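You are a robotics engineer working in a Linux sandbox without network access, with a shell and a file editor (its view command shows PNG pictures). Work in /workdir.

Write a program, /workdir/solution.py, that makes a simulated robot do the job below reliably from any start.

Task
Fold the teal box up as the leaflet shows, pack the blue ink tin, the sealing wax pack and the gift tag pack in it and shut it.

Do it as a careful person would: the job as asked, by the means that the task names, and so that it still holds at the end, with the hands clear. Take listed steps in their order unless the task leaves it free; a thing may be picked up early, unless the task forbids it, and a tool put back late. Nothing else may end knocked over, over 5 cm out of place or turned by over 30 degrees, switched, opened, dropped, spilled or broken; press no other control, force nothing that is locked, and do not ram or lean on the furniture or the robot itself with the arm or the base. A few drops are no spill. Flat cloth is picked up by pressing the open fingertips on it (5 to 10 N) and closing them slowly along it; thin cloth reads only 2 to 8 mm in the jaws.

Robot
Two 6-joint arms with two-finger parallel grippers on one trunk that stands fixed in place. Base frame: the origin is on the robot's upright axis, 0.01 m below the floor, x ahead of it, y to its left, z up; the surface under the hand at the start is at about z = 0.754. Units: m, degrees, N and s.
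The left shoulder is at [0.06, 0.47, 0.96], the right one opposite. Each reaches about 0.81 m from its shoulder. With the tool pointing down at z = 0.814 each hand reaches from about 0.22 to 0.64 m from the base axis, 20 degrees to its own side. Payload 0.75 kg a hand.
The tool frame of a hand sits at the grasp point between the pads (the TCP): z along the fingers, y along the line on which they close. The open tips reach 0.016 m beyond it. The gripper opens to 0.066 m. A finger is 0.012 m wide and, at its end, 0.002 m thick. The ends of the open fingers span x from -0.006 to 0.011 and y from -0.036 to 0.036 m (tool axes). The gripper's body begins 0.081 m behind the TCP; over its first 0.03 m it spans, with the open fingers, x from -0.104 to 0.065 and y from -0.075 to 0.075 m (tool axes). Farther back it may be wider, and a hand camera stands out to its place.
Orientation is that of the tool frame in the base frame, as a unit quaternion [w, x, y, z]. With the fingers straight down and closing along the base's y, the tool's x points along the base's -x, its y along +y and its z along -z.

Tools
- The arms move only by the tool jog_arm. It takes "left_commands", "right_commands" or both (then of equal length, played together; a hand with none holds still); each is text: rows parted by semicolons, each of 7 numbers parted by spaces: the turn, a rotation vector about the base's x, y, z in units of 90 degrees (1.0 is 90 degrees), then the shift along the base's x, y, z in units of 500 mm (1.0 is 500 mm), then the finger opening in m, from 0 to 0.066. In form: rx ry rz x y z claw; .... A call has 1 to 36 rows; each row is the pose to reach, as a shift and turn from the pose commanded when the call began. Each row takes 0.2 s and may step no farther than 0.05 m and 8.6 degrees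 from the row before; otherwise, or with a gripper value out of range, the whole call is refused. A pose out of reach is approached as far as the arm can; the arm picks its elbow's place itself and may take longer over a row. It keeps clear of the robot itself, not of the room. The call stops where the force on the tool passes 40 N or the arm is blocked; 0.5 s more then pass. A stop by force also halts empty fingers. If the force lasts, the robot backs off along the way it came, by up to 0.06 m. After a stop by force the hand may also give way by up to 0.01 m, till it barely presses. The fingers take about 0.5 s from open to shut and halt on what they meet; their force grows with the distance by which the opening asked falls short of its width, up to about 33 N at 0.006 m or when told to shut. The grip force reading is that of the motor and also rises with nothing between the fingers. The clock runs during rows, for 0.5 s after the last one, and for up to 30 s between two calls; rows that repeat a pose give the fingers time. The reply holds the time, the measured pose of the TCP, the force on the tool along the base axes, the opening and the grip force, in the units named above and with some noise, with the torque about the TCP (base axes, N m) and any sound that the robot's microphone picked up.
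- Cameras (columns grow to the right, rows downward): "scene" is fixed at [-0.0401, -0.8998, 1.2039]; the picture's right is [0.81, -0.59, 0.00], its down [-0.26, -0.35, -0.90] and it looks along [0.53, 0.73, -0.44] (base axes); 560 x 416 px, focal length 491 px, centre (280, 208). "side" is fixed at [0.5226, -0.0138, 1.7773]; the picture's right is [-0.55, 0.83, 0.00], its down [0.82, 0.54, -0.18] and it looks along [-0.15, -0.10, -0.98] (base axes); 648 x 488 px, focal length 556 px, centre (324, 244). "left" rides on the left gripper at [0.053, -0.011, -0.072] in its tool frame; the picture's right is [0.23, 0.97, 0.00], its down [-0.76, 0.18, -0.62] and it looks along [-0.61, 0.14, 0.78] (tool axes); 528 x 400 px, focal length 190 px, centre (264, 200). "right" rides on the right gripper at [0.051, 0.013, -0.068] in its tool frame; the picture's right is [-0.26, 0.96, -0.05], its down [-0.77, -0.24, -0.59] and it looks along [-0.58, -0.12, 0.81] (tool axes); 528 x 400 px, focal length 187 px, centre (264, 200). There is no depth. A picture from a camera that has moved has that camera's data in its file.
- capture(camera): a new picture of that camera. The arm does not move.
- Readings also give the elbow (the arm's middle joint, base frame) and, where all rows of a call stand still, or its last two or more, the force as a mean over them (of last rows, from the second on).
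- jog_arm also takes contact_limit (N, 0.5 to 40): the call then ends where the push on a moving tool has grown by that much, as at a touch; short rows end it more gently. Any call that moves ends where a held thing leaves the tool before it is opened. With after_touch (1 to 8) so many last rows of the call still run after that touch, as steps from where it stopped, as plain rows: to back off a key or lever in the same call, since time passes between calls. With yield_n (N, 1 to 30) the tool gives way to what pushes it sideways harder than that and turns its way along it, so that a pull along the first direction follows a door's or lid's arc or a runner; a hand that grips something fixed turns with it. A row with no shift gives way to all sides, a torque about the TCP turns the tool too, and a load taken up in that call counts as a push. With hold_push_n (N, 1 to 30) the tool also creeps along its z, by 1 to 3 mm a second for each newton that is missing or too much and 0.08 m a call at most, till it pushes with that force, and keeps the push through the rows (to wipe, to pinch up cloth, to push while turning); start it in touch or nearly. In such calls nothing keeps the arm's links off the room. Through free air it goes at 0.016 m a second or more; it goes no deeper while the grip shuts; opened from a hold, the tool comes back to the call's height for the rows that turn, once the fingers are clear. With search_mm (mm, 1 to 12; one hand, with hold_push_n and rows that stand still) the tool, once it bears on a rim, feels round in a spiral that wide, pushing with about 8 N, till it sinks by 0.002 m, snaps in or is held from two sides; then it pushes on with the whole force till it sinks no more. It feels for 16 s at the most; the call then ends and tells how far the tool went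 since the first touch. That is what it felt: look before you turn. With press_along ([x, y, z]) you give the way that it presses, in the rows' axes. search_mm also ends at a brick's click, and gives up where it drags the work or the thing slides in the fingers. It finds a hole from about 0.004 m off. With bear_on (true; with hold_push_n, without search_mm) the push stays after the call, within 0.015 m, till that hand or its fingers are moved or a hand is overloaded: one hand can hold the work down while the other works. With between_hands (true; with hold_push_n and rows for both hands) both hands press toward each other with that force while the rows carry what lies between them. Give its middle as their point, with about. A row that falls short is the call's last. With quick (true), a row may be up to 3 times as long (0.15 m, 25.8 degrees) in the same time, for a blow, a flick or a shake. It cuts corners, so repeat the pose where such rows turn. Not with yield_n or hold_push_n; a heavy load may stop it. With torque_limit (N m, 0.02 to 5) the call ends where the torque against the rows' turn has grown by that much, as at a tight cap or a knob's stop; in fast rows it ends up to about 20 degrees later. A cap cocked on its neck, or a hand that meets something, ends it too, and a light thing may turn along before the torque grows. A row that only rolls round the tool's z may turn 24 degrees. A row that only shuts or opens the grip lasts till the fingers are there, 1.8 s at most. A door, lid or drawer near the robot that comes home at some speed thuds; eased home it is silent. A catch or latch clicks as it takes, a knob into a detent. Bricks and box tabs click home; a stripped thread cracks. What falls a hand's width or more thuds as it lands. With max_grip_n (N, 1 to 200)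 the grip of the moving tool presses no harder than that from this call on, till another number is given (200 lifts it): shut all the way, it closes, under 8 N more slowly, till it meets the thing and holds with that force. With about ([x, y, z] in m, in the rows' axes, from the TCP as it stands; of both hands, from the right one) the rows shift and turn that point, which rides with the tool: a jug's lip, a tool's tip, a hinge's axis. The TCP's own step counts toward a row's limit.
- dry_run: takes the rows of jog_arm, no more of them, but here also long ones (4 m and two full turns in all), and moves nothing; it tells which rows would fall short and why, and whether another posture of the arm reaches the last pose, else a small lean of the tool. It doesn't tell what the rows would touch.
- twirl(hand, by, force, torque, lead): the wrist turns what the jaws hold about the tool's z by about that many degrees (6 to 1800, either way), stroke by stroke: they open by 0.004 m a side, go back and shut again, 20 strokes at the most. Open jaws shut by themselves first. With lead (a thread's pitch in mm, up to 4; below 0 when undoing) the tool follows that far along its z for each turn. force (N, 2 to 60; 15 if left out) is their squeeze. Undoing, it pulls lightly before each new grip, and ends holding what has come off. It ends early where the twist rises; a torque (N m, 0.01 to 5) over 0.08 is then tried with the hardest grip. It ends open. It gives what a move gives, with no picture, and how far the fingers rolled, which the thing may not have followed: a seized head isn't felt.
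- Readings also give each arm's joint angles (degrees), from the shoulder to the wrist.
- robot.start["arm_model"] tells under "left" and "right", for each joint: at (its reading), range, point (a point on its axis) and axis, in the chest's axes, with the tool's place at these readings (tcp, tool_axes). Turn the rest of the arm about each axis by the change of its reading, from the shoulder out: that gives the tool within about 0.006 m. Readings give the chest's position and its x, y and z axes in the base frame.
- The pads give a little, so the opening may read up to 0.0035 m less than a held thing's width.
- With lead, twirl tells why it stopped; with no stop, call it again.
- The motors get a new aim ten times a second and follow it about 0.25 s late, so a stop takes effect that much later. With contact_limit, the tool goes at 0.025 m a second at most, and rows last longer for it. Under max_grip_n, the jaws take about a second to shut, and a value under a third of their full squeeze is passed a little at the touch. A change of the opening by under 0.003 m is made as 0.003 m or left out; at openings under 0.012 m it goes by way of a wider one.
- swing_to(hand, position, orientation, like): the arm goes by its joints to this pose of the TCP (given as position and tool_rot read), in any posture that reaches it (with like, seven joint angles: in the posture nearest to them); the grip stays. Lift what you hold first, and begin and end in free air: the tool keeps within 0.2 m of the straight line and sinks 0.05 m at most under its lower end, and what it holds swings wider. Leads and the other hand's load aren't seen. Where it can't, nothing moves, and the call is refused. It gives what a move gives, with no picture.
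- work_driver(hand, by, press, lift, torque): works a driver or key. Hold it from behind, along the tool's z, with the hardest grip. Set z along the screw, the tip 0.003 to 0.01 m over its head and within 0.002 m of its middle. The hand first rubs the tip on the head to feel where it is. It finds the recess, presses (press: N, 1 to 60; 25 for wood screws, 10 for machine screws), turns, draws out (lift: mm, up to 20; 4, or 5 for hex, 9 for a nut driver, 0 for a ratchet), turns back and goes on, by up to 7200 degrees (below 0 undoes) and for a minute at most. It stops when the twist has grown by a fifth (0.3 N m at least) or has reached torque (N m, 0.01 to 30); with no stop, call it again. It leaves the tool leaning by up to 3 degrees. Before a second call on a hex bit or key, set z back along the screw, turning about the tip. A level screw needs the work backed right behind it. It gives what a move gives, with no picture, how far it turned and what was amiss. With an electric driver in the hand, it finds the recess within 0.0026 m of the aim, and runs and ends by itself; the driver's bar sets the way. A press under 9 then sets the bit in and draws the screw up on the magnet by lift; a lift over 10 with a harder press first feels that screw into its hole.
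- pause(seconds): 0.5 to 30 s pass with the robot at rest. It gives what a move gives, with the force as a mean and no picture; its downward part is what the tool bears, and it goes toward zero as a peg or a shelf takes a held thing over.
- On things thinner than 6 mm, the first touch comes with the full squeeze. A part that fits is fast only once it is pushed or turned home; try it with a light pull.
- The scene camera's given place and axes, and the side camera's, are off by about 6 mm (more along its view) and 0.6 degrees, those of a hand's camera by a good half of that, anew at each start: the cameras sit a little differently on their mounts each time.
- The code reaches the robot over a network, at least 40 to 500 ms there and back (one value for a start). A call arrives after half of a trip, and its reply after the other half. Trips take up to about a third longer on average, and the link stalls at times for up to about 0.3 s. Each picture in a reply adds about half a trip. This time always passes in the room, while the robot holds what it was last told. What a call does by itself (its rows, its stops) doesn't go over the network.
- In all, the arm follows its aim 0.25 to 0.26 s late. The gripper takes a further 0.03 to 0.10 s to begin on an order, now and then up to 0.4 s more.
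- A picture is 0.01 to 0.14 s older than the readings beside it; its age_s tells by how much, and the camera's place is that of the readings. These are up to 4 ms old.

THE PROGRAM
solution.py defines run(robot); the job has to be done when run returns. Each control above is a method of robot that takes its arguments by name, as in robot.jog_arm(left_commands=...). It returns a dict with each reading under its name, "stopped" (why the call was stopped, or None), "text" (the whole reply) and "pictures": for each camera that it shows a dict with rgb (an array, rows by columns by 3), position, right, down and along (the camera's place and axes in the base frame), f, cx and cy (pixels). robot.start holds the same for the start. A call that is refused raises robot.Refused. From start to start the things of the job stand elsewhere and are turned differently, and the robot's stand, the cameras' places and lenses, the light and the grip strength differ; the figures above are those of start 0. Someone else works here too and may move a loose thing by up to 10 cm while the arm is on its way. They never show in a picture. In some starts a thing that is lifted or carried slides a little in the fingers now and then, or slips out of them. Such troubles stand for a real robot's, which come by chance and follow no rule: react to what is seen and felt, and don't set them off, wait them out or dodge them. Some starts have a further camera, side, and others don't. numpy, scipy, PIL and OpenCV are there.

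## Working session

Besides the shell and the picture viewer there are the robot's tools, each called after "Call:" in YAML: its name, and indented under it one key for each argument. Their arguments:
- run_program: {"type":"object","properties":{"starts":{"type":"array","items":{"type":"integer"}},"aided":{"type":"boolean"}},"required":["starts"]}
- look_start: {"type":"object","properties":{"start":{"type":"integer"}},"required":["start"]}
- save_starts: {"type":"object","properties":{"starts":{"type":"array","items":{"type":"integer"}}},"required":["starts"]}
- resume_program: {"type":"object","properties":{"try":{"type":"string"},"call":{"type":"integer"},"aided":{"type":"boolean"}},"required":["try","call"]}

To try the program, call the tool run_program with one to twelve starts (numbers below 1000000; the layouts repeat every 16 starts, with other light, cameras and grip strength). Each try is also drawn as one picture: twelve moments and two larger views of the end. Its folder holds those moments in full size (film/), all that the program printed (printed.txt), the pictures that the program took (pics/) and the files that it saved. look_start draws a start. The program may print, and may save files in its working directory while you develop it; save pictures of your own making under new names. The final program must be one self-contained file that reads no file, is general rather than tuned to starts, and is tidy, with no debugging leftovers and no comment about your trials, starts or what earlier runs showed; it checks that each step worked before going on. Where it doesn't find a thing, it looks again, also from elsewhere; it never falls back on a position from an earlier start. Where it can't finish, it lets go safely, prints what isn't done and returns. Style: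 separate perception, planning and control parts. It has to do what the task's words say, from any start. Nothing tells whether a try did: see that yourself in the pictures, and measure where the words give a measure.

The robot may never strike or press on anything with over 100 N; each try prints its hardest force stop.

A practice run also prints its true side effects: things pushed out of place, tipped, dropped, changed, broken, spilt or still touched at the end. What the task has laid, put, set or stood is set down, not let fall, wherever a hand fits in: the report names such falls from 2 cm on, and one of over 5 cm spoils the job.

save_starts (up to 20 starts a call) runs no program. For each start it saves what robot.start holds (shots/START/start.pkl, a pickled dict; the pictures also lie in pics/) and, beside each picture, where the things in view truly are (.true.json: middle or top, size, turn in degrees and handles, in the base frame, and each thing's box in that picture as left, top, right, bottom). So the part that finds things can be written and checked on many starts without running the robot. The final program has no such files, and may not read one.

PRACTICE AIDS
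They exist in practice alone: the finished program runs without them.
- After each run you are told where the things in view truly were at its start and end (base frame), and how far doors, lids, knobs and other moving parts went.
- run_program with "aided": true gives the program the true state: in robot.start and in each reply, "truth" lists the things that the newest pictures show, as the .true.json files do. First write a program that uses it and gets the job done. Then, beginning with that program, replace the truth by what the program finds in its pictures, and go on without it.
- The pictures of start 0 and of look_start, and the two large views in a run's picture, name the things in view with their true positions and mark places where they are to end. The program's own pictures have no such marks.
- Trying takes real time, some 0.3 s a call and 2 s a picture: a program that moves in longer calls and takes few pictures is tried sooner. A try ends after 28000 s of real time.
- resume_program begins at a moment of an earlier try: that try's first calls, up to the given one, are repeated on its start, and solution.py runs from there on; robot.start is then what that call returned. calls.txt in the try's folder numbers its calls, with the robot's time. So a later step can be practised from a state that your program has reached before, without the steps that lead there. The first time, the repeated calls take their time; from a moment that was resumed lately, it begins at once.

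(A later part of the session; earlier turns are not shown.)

```bash
cd /workdir && cat exp/dev.py && cat sum
```

```text
# ---- development harness (not part of the final program)
import pickle, os, time, glob, traceback
np.set_printoptions(precision=1,suppress=True,linewidth=200)
import builtins
def print(*a,**k):
    with open('log.txt','a') as f: builtins.print(*a,file=f,**k)
class Rec:
    def __init__(self, robot):
        self._r=robot; self.start=robot.start; self.Refused=robot.Refused; self.n=self.bad=0; self.truth={}
        self._f=open('log.pkl','wb'); self._dump('start',{},robot.start); self.last=robot.start
    def _dump(self,name,kw,r):
        self.now={t['name'].replace('teal box ','').replace('left','far').replace('right','near').replace('lid wing','wing'):t for t in r.get('truth') or []}; self.truth.update(self.now)
        q=dict(r); q['pictures']={k:{a:b for a,b in v.items() if a!='rgb' or name=='start'} for k,v in r.get('pictures',{}).items()}
        pickle.dump((self.n,name,kw,q,None),self._f); self._f.flush()
    def note(self,kind,data): pickle.dump((self.n,kind,{},{},data),self._f); self._f.flush()
    def __getattr__(self,name):
        f=getattr(self._r,name)
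        def g(**kw):
            self.n+=1
            try: r=f(**kw)
            except self.Refused as e: print(self.n,'REFUSED',name,str(e)[:200]); raise
            self._dump(name,kw,r); self.last=r; self.bad+='out of reach' in r['text']
            if self.bad==6: self.bad+=1; raise RuntimeError('too many out of reach')
            for l in r['text'].split('\n'):
                if any(k in l for k in ('stopped','out of reach','heard')): print('   !',self.n,l.replace('approached as far as the arm can','').split(';')[0].split('(the readings')[0][:150],flush=True)
            return r
        return g
REF={'teal box':('centre',0,0),'back wall':('pivot',0,-81.6),'front wall':('pivot',0,81.6),'far side':('pivot',94,0),'near side':('pivot',-94,0),'inside':('top',0,-1.8)}
def short(n): return ''.join(w[0] for w in n.split()).upper() if ' ' in n and 'wing' not in n else n[0]+'wing' if 'wing' in n else n
def true_frame(T,z):
    pts=[(complex(*r[1:])/1000,complex(*T[n][r[0]][:2])) for n,r in REF.items() if n in T]
    if len(pts)<2: return None
    a,b=np.array(pts).T
    ang=np.angle(np.sum((b-b.mean())*np.conj(a-a.mean()))+(0.004*np.exp(1j*np.radians(T['teal box']['yaw']+180)) if 'teal box' in T else 0)); o=b.mean()-a.mean()*np.exp(1j*ang)
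    return pose(rot(EZ*ang),[o.real,o.imag,z])
_track=track; _choose=choose; J=None; VERBOSE=set(); SNAP=set(); STOP_AFTER=None
def track(views,box,unsure,**kw):
    new,met=_track(views,box,unsure,**kw); r=J.robot; r.note('track',(len(views),box.frame,box.angles,unsure,new.frame,new.angles,met))
    B=true_frame(r.now,box.frame[2,3]); d=inverse(box.frame)@new.frame; s=('  %d met' if len(views)>1 else '  %d glimpse')%r.n+' %.2f moved %.0f %.0f %.0f'%(met,*(d[:2,3]*1000),bearing(d[:2,0]))
    if B is not None: e=inverse(B)@new.frame; s+=' err %.0f %.0f %.1f'%(*(e[:2,3]*1000),bearing(e[:2,0]))
    for n,a in new.angles.items():
        t=r.truth.get(n,{}).get('now',np.nan)
        if n in unsure[0] or (abs(a-t)>7 and n in r.now): s+=' %s %.0f/%.0f'%(short(n),a,t)
    print(s,flush=True); return new,met
_calibrate=calibrate
def calibrate(*a):
    box,met=_calibrate(*a); print('survey met',(met*100).astype(int)); return box,met
_measure=measure_pack
def measure_pack(views,rough,**kw):
    new,met=_measure(views,rough,**kw); r=J.robot; r.note('measure',(len(views),rough.name,rough.frame,rough.size,new.frame,new.size,met)); d=inverse(rough.frame)@new.frame; t=r.now.get(rough.name)
    s='  %d pack met %.2f moved %.0f %.0f %.0f size %s'%(r.n,met,*(d[:2,3]*1000),bearing(d[:2,0]),(new.size*1000).round())
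    if t: s+=' err %s %.0f'%((-apply(inverse(new.frame),np.array(t['centre']))*1000+new.size[2]*500*EZ).round(),(bearing(new.frame[:2,0])-t.get('yaw',0)+90)%180-90)+(' tilt %s'%t['tilt'] if t.get('tilt') else '')
    d=inverse(J.box.frame@PACKS[rough.name].slot)@new.frame
    if np.abs(d[:3,3]).max()<.03: s+=' slot %.0f %.0f %.0f'%(*(d[:2,3]*1000),(bearing(d[:2,0])+90)%180-90)
    print(s,flush=True); return new,met
def choose(plans,room,options=STAY):
    p,m,l=_choose(plans,room,options); F=m@J.box.frame
    print(' [%s%d %.0f%s]'%(p.arm.name[0],plans.index(p),l*1000,'' if np.allclose(m,np.eye(4)) else ' -> %.0f %.0f %.0f'%(*(F[:2,3]*1000),bearing(F[:2,0]))),end=''); return p,m,l
_run=Hands.run; shown={}
def say(label,arm=None):
    r=J.robot; s=''
    for n,t in r.now.items():
        if 'now' in t and abs(shown.get(n,0)-t['now'])>1.2: shown[n]=t['now']; s+=' %s=%.0f'%(short(n),t['now'])
    B=true_frame(r.now,J.box.frame[2,3])
    if B is not None: d=inverse(J.box.frame)@B; s+=' | box %.0f %.0f %.0f'%(*(d[:2,3]*1000),bearing(d[:2,0]))+(' tilt %s'%r.now['teal box']['tilt'] if r.now.get('teal box',{}).get('tilt') else '')
    if arm: R=J.box.frame[:3,:3].T; s+=' | %s e %.0f %.0f %.0f w%.0f g%.0f F %.0f %.0f %.0f'%(arm.name[0],*(R@(arm.tip-arm.goal.tip)[:3,3]*1000),arm.opening*1000,r.last.get(arm.name+'_grasp_force',0),*(R@arm.force))
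    print('    ',r.n,label,s,flush=True)
def _vrun(self,move):
    _run(self,move)
    if any(v in J.label for v in SNAP): J.robot.capture(camera='scene')
    if any(v in J.label for v in VERBOSE): say('',move.arm)
Hands.run=_vrun
def plain(o,skip): return {k:((v.tip,v.width,v.press) if isinstance(v,Mark) else v) for k,v in o.__dict__.items() if k not in skip}
def key(r): return '%.1f_%.3f'%(r['t'],r['left_position'][0]+r['right_position'][1])
def checkpoint(k):
    r=J.hands.take(J.robot.pause(seconds=0.5))
    pickle.dump(dict(k=k,n=J.robot.n,arms=[plain(a,('kin',)) for a in J.hands.arms],eyes=[plain(e,('arm',)) for e in J.eyes.values()],box=(J.box.frame,J.box.angles),room={**J.room.__dict__,'first_seen':{n:(p.frame,p.size) for n,p in J.room.first_seen.items()}},
        packs={n:p and (p.frame,p.size) for n,p in J.packs.items()}),open('state_%s.pkl'%key(r),'wb')); print('MARK call',J.robot.n,'t',r['t'],flush=True)
def run(robot):
    global J
    robot=Rec(robot); k=0
    if robot.start.get('t',0)>0:
        st=pickle.load(open(sorted(glob.glob('/workdir/runs/*/state_%s.pkl'%key(robot.start)))[-1],'rb')); k=st['k']; robot.n=st['n']
        z=pickle.load(open('/workdir/shots/0/start.pkl','rb')); robot.start={'arm_model':z['arm_model'],**robot.start,'pictures':z['pictures']}
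        J=Job(robot)
        for a,d,e in zip(J.hands.arms,st['arms'],st['eyes']): a.__dict__.update(d); a.goal=Mark(*a.goal); J.eyes[a].__dict__.update(e)
        J.box=Box(*st['box']); J.room=Room.__new__(Room); J.room.__dict__.update(st['room']); J.packs={n:p and Pack(n,*p) for n,p in st['packs'].items()}
        J.room.first_seen={n:Pack(n,*p) for n,p in st['room']['first_seen'].items()}; J.room.note([p for p in J.packs.values() if p])
    else: J=Job(robot)
    try:
        for k,(J.label,step) in list(enumerate(J.steps()))[k:]:
            print('==',J.label,end=': '); step()
            if k==0: print('z %.4f'%J.room.z,[(n[:4],p and (p.frame[:2,3]*1000).round()) for n,p in J.packs.items()])
            checkpoint(k+1)
            if STOP_AFTER and STOP_AFTER in J.label: break
    except Exception as e: print('\nFAILED',traceback.format_exc()[-700:] if not isinstance(e,Unfinished) else e)
    J.let_go(); builtins.print(J.label,'|',open('log.txt').read()[-120:])
#!/usr/bin/env python3
"""short summary of the newest batch (or given prefix): tries per step, troubles"""
import sys,glob,re
pre=sys.argv[1] if len(sys.argv)>1 else sorted(glob.glob('runs/*'))[-1].split('/')[1][:3]
for d in sorted(glob.glob(f'runs/{pre}*'),key=lambda d:int(d.split('start')[1])):
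    try: t=open(d+'/log.txt').read()
    except OSError: print(d,'no log'); continue
    out=[]
    for s in t.split('== ')[1:]:
        name=''.join(w[0] for w in s.split(':')[0].split() if w not in('the','fold','in','up'))
        ch=re.findall(r'\[[lr]\d+ (-?\d+)( ->)?',s); g=len(re.findall('glimpse',s)); sl=sum(bool(c[1]) for c in ch)
        lee=min([int(c[0]) for c in ch],default=99); bang=len(re.findall(r'! .*(stopped|reach)',s)); m=re.search(r'MARK call (\d+)',s)
        out.append(f"{name}:{g-sl}"+(f"+{sl}s" if sl else '')+(f" L{lee}" if lee<8 else '')+(f" !{bang}" if bang else '')+(f" @{m.group(1)}" if m and '-m' in sys.argv else ''))
    ts=re.findall(r't ([\d.]+)\n',t); f=t.split('FAILED')[1].strip()[-200:] if 'FAILED' in t else 'ok'
    print(d[5:],'|'.join(out),'=>',f,ts[-1] if ts else '')
```

Call:
run_program:
  starts: [49,50,52,54,57,58,59,61,48,53,55,60]
  aided: true

```text
start 49: the program ran to its end; ended at 1615 s after 749 calls; force stops 1, the hardest at 40 N; side effects: none; picture: runs/080_start49/film.png
truly, at the start (base frame, m): teal box middle [0.333, -0.059, 0.753], turned -173.0 degrees; blue ink tin middle [0.344, 0.212, 0.765], turned 32.0 degrees; teal box inside top [0.333, -0.061, 0.755], turned -173.0 degrees; sealing wax pack middle [0.328, 0.29, 0.766], turned -6.0 degrees; gift tag pack middle [0.337, 0.364, 0.764], turned 171.0 degrees; picking tray middle [0.342, 0.292, 0.758], turned -7.0 degrees; teal box right side middle [0.213, -0.073, 0.753], turned to 0.0 degrees (shut 90.0, open 0.0); teal box front wall middle [0.32, 0.048, 0.753], turned to -0.0 degrees (shut 90.0, open 0.0); teal box right front ear middle [0.201, 0.033, 0.753], turned to -0.0 degrees (shut 90.0, open 0.0); teal box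 wall top middle [0.317, 0.078, 0.753], turned to -0.0 degrees (shut 90.0, open 0.0); teal box back wall middle [0.346, -0.167, 0.753], turned to -0.0 degrees (shut 90.0, open 0.0); teal box right back ear middle [0.226, -0.18, 0.753], turned to 0.0 degrees (shut 90.0, open 0.0); teal box inner wall middle [0.313, 0.107, 0.753], turned to -0.0 degrees (shut 90.0, open 0.0); teal box left side middle [0.453, -0.045, 0.753], turned to 0.0 degrees (shut 90.0, open 0.0); teal box left front ear middle [0.44, 0.062, 0.753], turned to -0.0 degrees (shut 90.0, open 0.0); teal box left back ear middle [0.465, -0.152, 0.753], turned to 0.0 degrees (shut 90.0, open 0.0)
truly, at the end (base frame, m): teal box middle [0.363, -0.036, 0.753], turned -170.0 degrees; blue ink tin middle [0.328, -0.019, 0.764], turned -81.0 degrees; teal box inside top [0.363, -0.037, 0.755], turned -170.0 degrees; sealing wax pack middle [0.379, -0.08, 0.764], turned 10.0 degrees; gift tag pack middle [0.396, -0.013, 0.763], turned -80.0 degrees; picking tray middle [0.342, 0.293, 0.758], turned -7.0 degrees; teal box right back ear middle [0.313, -0.124, 0.78], turned to 89.7 degrees (shut 90.0, open 0.0); teal box back wall middle [0.377, -0.117, 0.78], turned to 87.7 degrees (shut 90.0, open 0.0); teal box left back ear middle [0.44, -0.102, 0.78], turned to 89.5 degrees (shut 90.0, open 0.0); teal box right lid wing middle [0.277, -0.055, 0.786], turned to 93.0 degrees (shut 90.0, open 0.0); teal box lid middle [0.364, -0.043, 0.806], turned to 92.5 degrees (shut 90.0, open 0.0); teal box wall top middle [0.35, 0.042, 0.806], turned to 94.2 degrees (shut 90.0, open 0.0); teal box right side middle [0.27, -0.052, 0.78], turned to 89.8 degrees (shut 90.0, open 0.0); teal box front wall middle [0.349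, 0.045, 0.78], turned to 89.5 degrees (shut 90.0, open 0.0); teal box left front ear middle [0.413, 0.052, 0.78], turned to 89.6 degrees (shut 90.0, open 0.0); teal box inner wall middle [0.35, 0.038, 0.78], turned to 85.0 degrees (shut 90.0, open 0.0)
truly, parts that move: teal box right side turns from 90 (shut) to 0 (open) degrees: 0 at the start, 0 to 139.8 on the way, 89.8 at the end; teal box front wall turns from 90 (shut) to 0 (open) degrees: -0 at the start, -1.4 to 91 on the way, 89.5 at the end; teal box right front ear turns from 90 (shut) to 0 (open) degrees: -0 at the start, -10.7 to 141.2 on the way, 89.6 at the end; teal box wall top turns from 90 (shut) to 0 (open) degrees: -0 at the start, -0.1 to 94.9 on the way, 94.2 at the end; teal box back wall turns from 90 (shut) to 0 (open) degrees: -0 at the start, -3.7 to 90.5 on the way, 87.7 at the end; teal box right back ear turns from 90 (shut) to 0 (open) degrees: 0 at the start, -10.7 to 154.9 on the way, 89.7 at the end; teal box inner wall turns from 90 (shut) to 0 (open) degrees: -0 at the start, -0 to 111 on the way, 85 at the end; teal box left side turns from 90 (shut) to 0 (open) degrees: 0 at the start, 0 to 146.8 on the way, 90.3 at the end
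shut the lid |  e -1 0 -0 w56 g0 F 0 1 -4
  747 met 0.80 moved -2 3 -0 err -1 0 0.0 BW 88/88 lid 91/92 LF 90/87
MARK call 748 t 1611.4

start 50: the program ran to its end; ended at 1519 s after 783 calls; force stops 0; side effects: none; picture: runs/080_start50/film.png
truly, at the start (base frame, m): teal box middle [0.352, -0.146, 0.738], turned -175.0 degrees; blue ink tin middle [0.332, 0.157, 0.75], turned 83.0 degrees; teal box inside top [0.352, -0.147, 0.74], turned -175.0 degrees; sealing wax pack middle [0.401, 0.175, 0.75], turned -64.0 degrees; gift tag pack middle [0.463, 0.219, 0.749], turned 37.0 degrees; picking tray middle [0.402, 0.184, 0.742], turned -70.0 degrees; teal box front wall middle [0.342, -0.038, 0.738], turned to -0.0 degrees (shut 90.0, open 0.0); teal box right side middle [0.232, -0.156, 0.738], turned to 0.0 degrees (shut 90.0, open 0.0); teal box back wall middle [0.362, -0.254, 0.738], turned to -0.0 degrees (shut 90.0, open 0.0); teal box wall top middle [0.34, -0.008, 0.738], turned to -0.0 degrees (shut 90.0, open 0.0); teal box right front ear middle [0.222, -0.049, 0.738], turned to -0.0 degrees (shut 90.0, open 0.0); teal box left side middle [0.472, -0.135, 0.738], turned to 0.0 degrees (shut 90.0, open 0.0); teal box right back ear middle [0.242, -0.264, 0.738], turned to 0.0 degrees (shut 90.0, open 0.0); teal box inner wall middle [0.337, 0.021, 0.738], turned to -0.0 degrees (shut 90.0, open 0.0); teal box left front ear middle [0.462, -0.028, 0.738], turned to -0.0 degrees (shut 90.0, open 0.0); teal box left back ear middle [0.482, -0.242, 0.738], turned to 0.0 degrees (shut 90.0, open 0.0)
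truly, at the end (base frame, m): teal box middle [0.35, -0.035, 0.738], turned -170.0 degrees; blue ink tin middle [0.309, -0.024, 0.749], turned 100.0 degrees; teal box inside top [0.351, -0.037, 0.74], turned -170.0 degrees; sealing wax pack middle [0.367, -0.084, 0.749], turned 11.0 degrees; gift tag pack middle [0.382, -0.01, 0.748], turned -79.0 degrees; picking tray middle [0.402, 0.184, 0.742], turned -70.0 degrees; teal box right back ear middle [0.3, -0.124, 0.765], turned to 89.7 degrees (shut 90.0, open 0.0); teal box back wall middle [0.365, -0.116, 0.765], turned to 87.7 degrees (shut 90.0, open 0.0); teal box left back ear middle [0.428, -0.101, 0.764], turned to 89.7 degrees (shut 90.0, open 0.0); box leaflet middle [0.652, -0.242, 0.869], turned -100.0 degrees; teal box lid middle [0.352, -0.042, 0.791], turned to 92.4 degrees (shut 90.0, open 0.0); teal box right lid wing middle [0.265, -0.054, 0.771], turned to 94.6 degrees (shut 90.0, open 0.0); teal box wall top middle [0.337, 0.042, 0.791], turned to 91.1 degrees (shut 90.0, open 0.0); teal box right side middle [0.258, -0.052, 0.765], turned to 89.4 degrees (shut 90.0, open 0.0); teal box front wall middle [0.336, 0.046, 0.765], turned to 89.5 degrees (shut 90.0, open 0.0); teal box left front ear middle [0.4, 0.054, 0.764], turned to 89.6 degrees (shut 90.0, open 0.0)
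truly, parts that move: teal box front wall turns from 90 (shut) to 0 (open) degrees: -0 at the start, -3 to 90.5 on the way, 89.5 at the end; teal box right side turns from 90 (shut) to 0 (open) degrees: 0 at the start, 0 to 140.5 on the way, 89.4 at the end; teal box back wall turns from 90 (shut) to 0 (open) degrees: -0 at the start, -3.2 to 90.5 on the way, 87.7 at the end; teal box wall top turns from 90 (shut) to 0 (open) degrees: -0 at the start, -0.2 to 97.3 on the way, 91.1 at the end; teal box right front ear turns from 90 (shut) to 0 (open) degrees: -0 at the start, -12.2 to 141.5 on the way, 89.6 at the end; teal box left side turns from 90 (shut) to 0 (open) degrees: 0 at the start, 0 to 144.4 on the way, 90.6 at the end; teal box right back ear turns from 90 (shut) to 0 (open) degrees: 0 at the start, -12.2 to 155.1 on the way, 89.7 at the end; teal box inner wall turns from 90 (shut) to 0 (open) degrees: -0 at the start, -0 to 108 on the way, 88.1 at the end
shut the lid |  2 -1 2 w56 g0 F -0 -0 -4
  781 met 0.88 moved -0 4 0 err -2 -3 -0.2 BW 88/88 lid 92/92 LF 90/87
MARK call 782 t 1515.2

start 52: the program ran to its end; ended at 1594 s after 742 calls; force stops 0; side effects: none; picture: runs/080_start52/film.png
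truly, at the start (base frame, m): teal box middle [0.403, -0.13, 0.749], turned -171.0 degrees; blue ink tin middle [0.604, 0.186, 0.761], turned 173.0 degrees; teal box inside top [0.403, -0.132, 0.751], turned -171.0 degrees; sealing wax pack middle [0.493, 0.182, 0.761], turned -75.0 degrees; gift tag pack middle [0.409, 0.169, 0.761], turned -96.0 degrees; teal box front wall middle [0.386, -0.023, 0.749], turned to -0.0 degrees (shut 90.0, open 0.0); teal box right front ear middle [0.267, -0.043, 0.749], turned to -0.0 degrees (shut 90.0, open 0.0); teal box wall top middle [0.381, 0.006, 0.749], turned to -0.0 degrees (shut 90.0, open 0.0); teal box right side middle [0.284, -0.149, 0.749], turned to 0.0 degrees (shut 90.0, open 0.0); teal box inner wall middle [0.376, 0.035, 0.749], turned to -0.0 degrees (shut 90.0, open 0.0); picking tray middle [0.514, 0.173, 0.754], turned -92.0 degrees; teal box left front ear middle [0.505, -0.005, 0.749], turned to -0.0 degrees (shut 90.0, open 0.0); teal box back wall middle [0.42, -0.237, 0.749], turned to -0.0 degrees (shut 90.0, open 0.0); teal box left side middle [0.522, -0.111, 0.749], turned to 0.0 degrees (shut 90.0, open 0.0); teal box right back ear middle [0.301, -0.255, 0.749], turned to 0.0 degrees (shut 90.0, open 0.0); teal box left back ear middle [0.539, -0.217, 0.749], turned to 0.0 degrees (shut 90.0, open 0.0)
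truly, at the end (base frame, m): teal box middle [0.379, -0.015, 0.749], turned -165.0 degrees; blue ink tin middle [0.341, -0.008, 0.76], turned 105.0 degrees; teal box inside top [0.379, -0.017, 0.751], turned -165.0 degrees; sealing wax pack middle [0.399, -0.06, 0.759], turned -164.0 degrees; gift tag pack middle [0.406, 0.012, 0.759], turned 105.0 degrees; teal box right back ear middle [0.336, -0.108, 0.776], turned to 89.5 degrees (shut 90.0, open 0.0); teal box back wall middle [0.4, -0.095, 0.776], turned to 87.6 degrees (shut 90.0, open 0.0); teal box wall top middle [0.358, 0.061, 0.802], turned to 94.8 degrees (shut 90.0, open 0.0); picking tray middle [0.517, 0.169, 0.754], turned -95.0 degrees; teal box front wall middle [0.358, 0.064, 0.776], turned to 89.5 degrees (shut 90.0, open 0.0); teal box left front ear middle [0.421, 0.077, 0.775], turned to 89.6 degrees (shut 90.0, open 0.0); teal box inner wall middle [0.359, 0.057, 0.775], turned to 84.4 degrees (shut 90.0, open 0.0); teal box lid flap middle [0.361, 0.053, 0.779], turned to 87.1 degrees (shut 90.0, open 0.0); teal box right lid wing middle [0.294, -0.042, 0.781], turned to 92.8 degrees (shut 90.0, open 0.0); teal box right front ear middle [0.296, 0.044, 0.776], turned to 89.6 degrees (shut 90.0, open 0.0); teal box right side middle [0.288, -0.039, 0.776], turned to 89.9 degrees (shut 90.0, open 0.0)
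truly, parts that move: teal box front wall turns from 90 (shut) to 0 (open) degrees: -0 at the start, -2 to 90.3 on the way, 89.5 at the end; teal box right front ear turns from 90 (shut) to 0 (open) degrees: -0 at the start, -32.9 to 141.9 on the way, 89.6 at the end; teal box wall top turns from 90 (shut) to 0 (open) degrees: -0 at the start, -0.1 to 97.4 on the way, 94.8 at the end; teal box right side turns from 90 (shut) to 0 (open) degrees: 0 at the start, 0 to 148.5 on the way, 89.9 at the end; teal box inner wall turns from 90 (shut) to 0 (open) degrees: -0 at the start, -0 to 110 on the way, 84.4 at the end; teal box left front ear turns from 90 (shut) to 0 (open) degrees: -0 at the start, -27.9 to 141.4 on the way, 89.6 at the end; teal box back wall turns from 90 (shut) to 0 (open) degrees: -0 at the start, -1.9 to 90.5 on the way, 87.6 at the end; teal box left side turns from 90 (shut) to 0 (open) degrees: 0 at the start, 0 to 146.9 on the way, 90.3 at the end
shut the lid | e 1 -1 0 w56 g0 F -1 0 -4
  740 met 0.64 moved -1 5 -0 err -4 -1 0.3 BW 90/88 lid 90/93 LF 90/87
MARK call 741 t 1591.0

start 54: the program ran to its end; ended at 1885 s after 790 calls; force stops 0; side effects: none; picture: runs/080_start54/film.png
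truly, at the start (base frame, m): teal box middle [0.338, -0.087, 0.747], turned 179.0 degrees; blue ink tin middle [0.278, 0.371, 0.758], turned 64.0 degrees; teal box inside top [0.338, -0.089, 0.749], turned 179.0 degrees; sealing wax pack middle [0.282, 0.289, 0.76], turned -143.0 degrees; gift tag pack middle [0.306, 0.208, 0.758], turned -105.0 degrees; teal box front wall middle [0.34, 0.021, 0.747], turned to -0.0 degrees (shut 90.0, open 0.0); teal box right side middle [0.218, -0.085, 0.747], turned to 0.0 degrees (shut 90.0, open 0.0); teal box right front ear middle [0.22, 0.022, 0.747], turned to -0.0 degrees (shut 90.0, open 0.0); teal box wall top middle [0.341, 0.051, 0.747], turned to -0.0 degrees (shut 90.0, open 0.0); teal box inner wall middle [0.341, 0.08, 0.747], turned to -0.0 degrees (shut 90.0, open 0.0); picking tray middle [0.306, 0.282, 0.752], turned 2.0 degrees; teal box back wall middle [0.337, -0.195, 0.747], turned to -0.0 degrees (shut 90.0, open 0.0); teal box right back ear middle [0.216, -0.193, 0.747], turned to 0.0 degrees (shut 90.0, open 0.0); teal box left side middle [0.459, -0.089, 0.747], turned to 0.0 degrees (shut 90.0, open 0.0); teal box left front ear middle [0.461, 0.018, 0.747], turned to -0.0 degrees (shut 90.0, open 0.0); teal box left back ear middle [0.457, -0.197, 0.747], turned to 0.0 degrees (shut 90.0, open 0.0)
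truly, at the end (base frame, m): teal box middle [0.325, -0.08, 0.747], turned -170.0 degrees; blue ink tin middle [0.285, -0.07, 0.757], turned 100.0 degrees; teal box inside top [0.326, -0.081, 0.749], turned -170.0 degrees; sealing wax pack middle [0.347, -0.129, 0.758], turned 10.0 degrees; gift tag pack middle [0.353, -0.055, 0.757], turned -80.0 degrees; picking tray middle [0.305, 0.283, 0.752], turned 2.0 degrees; teal box right back ear middle [0.275, -0.168, 0.774], turned to 89.5 degrees (shut 90.0, open 0.0); teal box back wall middle [0.34, -0.161, 0.774], turned to 87.6 degrees (shut 90.0, open 0.0); teal box left back ear middle [0.403, -0.146, 0.773], turned to 89.5 degrees (shut 90.0, open 0.0); teal box lid middle [0.327, -0.087, 0.8], turned to 92.4 degrees (shut 90.0, open 0.0); teal box right lid wing middle [0.239, -0.099, 0.78], turned to 93.9 degrees (shut 90.0, open 0.0); teal box right side middle [0.233, -0.096, 0.774], turned to 89.5 degrees (shut 90.0, open 0.0); teal box left lid wing middle [0.412, -0.068, 0.78], turned to 94.7 degrees (shut 90.0, open 0.0); teal box left side middle [0.418, -0.063, 0.774], turned to 90.6 degrees (shut 90.0, open 0.0)
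truly, parts that move: teal box front wall turns from 90 (shut) to 0 (open) degrees: -0 at the start, -2.5 to 90 on the way, 89.5 at the end; teal box right side turns from 90 (shut) to 0 (open) degrees: 0 at the start, 0 to 143.4 on the way, 89.5 at the end; teal box right front ear turns from 90 (shut) to 0 (open) degrees: -0 at the start, -20.2 to 141 on the way, 89.6 at the end; teal box wall top turns from 90 (shut) to 0 (open) degrees: -0 at the start, -0 to 97.7 on the way, 90.6 at the end; teal box inner wall turns from 90 (shut) to 0 (open) degrees: -0 at the start, -0 to 109.6 on the way, 88.7 at the end; teal box back wall turns from 90 (shut) to 0 (open) degrees: -0 at the start, -2.7 to 90.5 on the way, 87.6 at the end; teal box right back ear turns from 90 (shut) to 0 (open) degrees: 0 at the start, -20.2 to 153 on the way, 89.5 at the end; teal box left side turns from 90 (shut) to 0 (open) degrees: 0 at the start, 0 to 148.1 on the way, 90.6 at the end
shut the lid |  r e 0 0 0 w56 g0 F -1 1 -4
  788 met 0.87 moved 1 3 -0 err -2 4 0.5 BW 88/88 lid 91/92 LF 90/87
MARK call 789 t 1881.3

start 57: the program ran to its end; ended at 1539 s after 723 calls; force stops 0; side effects: none; picture: runs/080_start57/film.png
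truly, at the start (base frame, m): teal box middle [0.362, -0.08, 0.746], turned 177.0 degrees; blue ink tin middle [0.417, 0.364, 0.758], turned -131.0 degrees; teal box inside top [0.362, -0.082, 0.748], turned 177.0 degrees; sealing wax pack middle [0.404, 0.287, 0.757], turned -38.0 degrees; gift tag pack middle [0.366, 0.241, 0.759], turned -41.0 degrees; picking tray middle [0.404, 0.287, 0.751], turned 153.0 degrees; teal box front wall middle [0.367, 0.028, 0.746], turned to -0.0 degrees (shut 90.0, open 0.0); teal box wall top middle [0.368, 0.058, 0.746], turned to -0.0 degrees (shut 90.0, open 0.0); teal box right side middle [0.241, -0.074, 0.746], turned to 0.0 degrees (shut 90.0, open 0.0); teal box right front ear middle [0.247, 0.033, 0.746], turned to -0.0 degrees (shut 90.0, open 0.0); teal box inner wall middle [0.37, 0.087, 0.746], turned to -0.0 degrees (shut 90.0, open 0.0); teal box left side middle [0.482, -0.086, 0.746], turned to 0.0 degrees (shut 90.0, open 0.0); teal box back wall middle [0.357, -0.188, 0.746], turned to -0.0 degrees (shut 90.0, open 0.0); teal box left front ear middle [0.487, 0.021, 0.746], turned to -0.0 degrees (shut 90.0, open 0.0); teal box right back ear middle [0.236, -0.182, 0.746], turned to 0.0 degrees (shut 90.0, open 0.0); teal box left back ear middle [0.477, -0.194, 0.746], turned to 0.0 degrees (shut 90.0, open 0.0)
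truly, at the end (base frame, m): teal box middle [0.341, -0.059, 0.746], turned -170.0 degrees; blue ink tin middle [0.301, -0.05, 0.757], turned 103.0 degrees; teal box inside top [0.341, -0.061, 0.748], turned -170.0 degrees; sealing wax pack middle [0.353, -0.108, 0.757], turned 12.0 degrees; gift tag pack middle [0.371, -0.031, 0.758], turned -79.0 degrees; picking tray middle [0.404, 0.287, 0.751], turned 153.0 degrees; teal box right back ear middle [0.29, -0.147, 0.773], turned to 89.4 degrees (shut 90.0, open 0.0); teal box back wall middle [0.355, -0.14, 0.773], turned to 87.6 degrees (shut 90.0, open 0.0); teal box left back ear middle [0.418, -0.125, 0.773], turned to 89.5 degrees (shut 90.0, open 0.0); teal box lid middle [0.342, -0.066, 0.8], turned to 92.1 degrees (shut 90.0, open 0.0); teal box right lid wing middle [0.255, -0.078, 0.78], turned to 95.1 degrees (shut 90.0, open 0.0); teal box right side middle [0.248, -0.075, 0.773], turned to 89.3 degrees (shut 90.0, open 0.0); box leaflet middle [0.65, -0.208, 0.878], turned -94.0 degrees; teal box wall top middle [0.327, 0.018, 0.8], turned to 87.6 degrees (shut 90.0, open 0.0); teal box left lid wing middle [0.427, -0.048, 0.78], turned to 96.7 degrees (shut 90.0, open 0.0); teal box front wall middle [0.327, 0.022, 0.773], turned to 89.5 degrees (shut 90.0, open 0.0)
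truly, parts that move: teal box front wall turns from 90 (shut) to 0 (open) degrees: -0 at the start, -1.4 to 91.2 on the way, 89.5 at the end; teal box wall top turns from 90 (shut) to 0 (open) degrees: -0 at the start, -0 to 88.5 on the way, 87.6 at the end; teal box right side turns from 90 (shut) to 0 (open) degrees: 0 at the start, 0 to 141.3 on the way, 89.3 at the end; teal box right front ear turns from 90 (shut) to 0 (open) degrees: -0 at the start, -13.9 to 141 on the way, 89.6 at the end; teal box inner wall turns from 90 (shut) to 0 (open) degrees: -0 at the start, -0 to 121.1 on the way, 91.6 at the end; teal box left side turns from 90 (shut) to 0 (open) degrees: 0 at the start, 0 to 142.3 on the way, 89.6 at the end; teal box back wall turns from 90 (shut) to 0 (open) degrees: -0 at the start, -3.2 to 90.5 on the way, 87.6 at the end; teal box left front ear turns from 90 (shut) to 0 (open) degrees: -0 at the start, -17.2 to 140.8 on the way, 89.6 at the end
shut the lid |  e 1 0 1 w56 g0 F -1 -0 -4
  721 met 0.85 moved -2 4 -1 err 1 1 -0.1 BW 91/88 lid 88/92 LF 90/88
MARK call 722 t 1535.2

start 58: the program ran to its end; ended at 1773 s after 901 calls; force stops 0; side effects: none; picture: runs/080_start58/film.png
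truly, at the start (base frame, m): teal box middle [0.377, -0.246, 0.746], turned 176.0 degrees; blue ink tin middle [0.42, 0.008, 0.757], turned -63.0 degrees; teal box inside top [0.377, -0.248, 0.748], turned 176.0 degrees; sealing wax pack middle [0.436, 0.101, 0.757], turned -63.0 degrees; gift tag pack middle [0.483, 0.195, 0.758], turned 155.0 degrees; teal box front wall middle [0.385, -0.138, 0.746], turned to -0.0 degrees (shut 90.0, open 0.0); teal box wall top middle [0.387, -0.109, 0.746], turned to -0.0 degrees (shut 90.0, open 0.0); teal box inner wall middle [0.389, -0.079, 0.746], turned to -0.0 degrees (shut 90.0, open 0.0); teal box right front ear middle [0.265, -0.13, 0.746], turned to -0.0 degrees (shut 90.0, open 0.0); teal box right side middle [0.257, -0.238, 0.746], turned to 0.0 degrees (shut 90.0, open 0.0); teal box left front ear middle [0.505, -0.148, 0.746], turned to -0.0 degrees (shut 90.0, open 0.0); teal box left side middle [0.498, -0.255, 0.746], turned to 0.0 degrees (shut 90.0, open 0.0); teal box back wall middle [0.369, -0.354, 0.746], turned to -0.0 degrees (shut 90.0, open 0.0); teal box right back ear middle [0.249, -0.345, 0.746], turned to 0.0 degrees (shut 90.0, open 0.0); teal box left back ear middle [0.49, -0.362, 0.746], turned to 0.0 degrees (shut 90.0, open 0.0); teal box lid middle [0.362, -0.457, 0.746], turned to 0.0 degrees (shut 90.0, open 0.0)
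truly, at the end (base frame, m): teal box middle [0.332, -0.116, 0.746], turned 170.0 degrees; blue ink tin middle [0.302, -0.094, 0.757], turned -99.0 degrees; teal box inside top [0.331, -0.118, 0.748], turned 170.0 degrees; sealing wax pack middle [0.327, -0.171, 0.756], turned -9.0 degrees; gift tag pack middle [0.37, -0.106, 0.758], turned 81.0 degrees; teal box back wall middle [0.318, -0.198, 0.773], turned to 87.7 degrees (shut 90.0, open 0.0); teal box left back ear middle [0.383, -0.204, 0.773], turned to 89.6 degrees (shut 90.0, open 0.0); teal box right back ear middle [0.255, -0.183, 0.773], turned to 89.6 degrees (shut 90.0, open 0.0); teal box lid middle [0.33, -0.123, 0.799], turned to 92.7 degrees (shut 90.0, open 0.0); teal box left lid wing middle [0.419, -0.135, 0.778], turned to 92.2 degrees (shut 90.0, open 0.0); teal box left side middle [0.424, -0.132, 0.773], turned to 89.7 degrees (shut 90.0, open 0.0); teal box right lid wing middle [0.244, -0.105, 0.778], turned to 92.4 degrees (shut 90.0, open 0.0); teal box right side middle [0.239, -0.1, 0.773], turned to 90.0 degrees (shut 90.0, open 0.0); box leaflet middle [0.678, -0.346, 0.878], turned -90.0 degrees; picking tray middle [0.448, 0.105, 0.751], turned -27.0 degrees; teal box wall top middle [0.345, -0.039, 0.799], turned to 93.7 degrees (shut 90.0, open 0.0)
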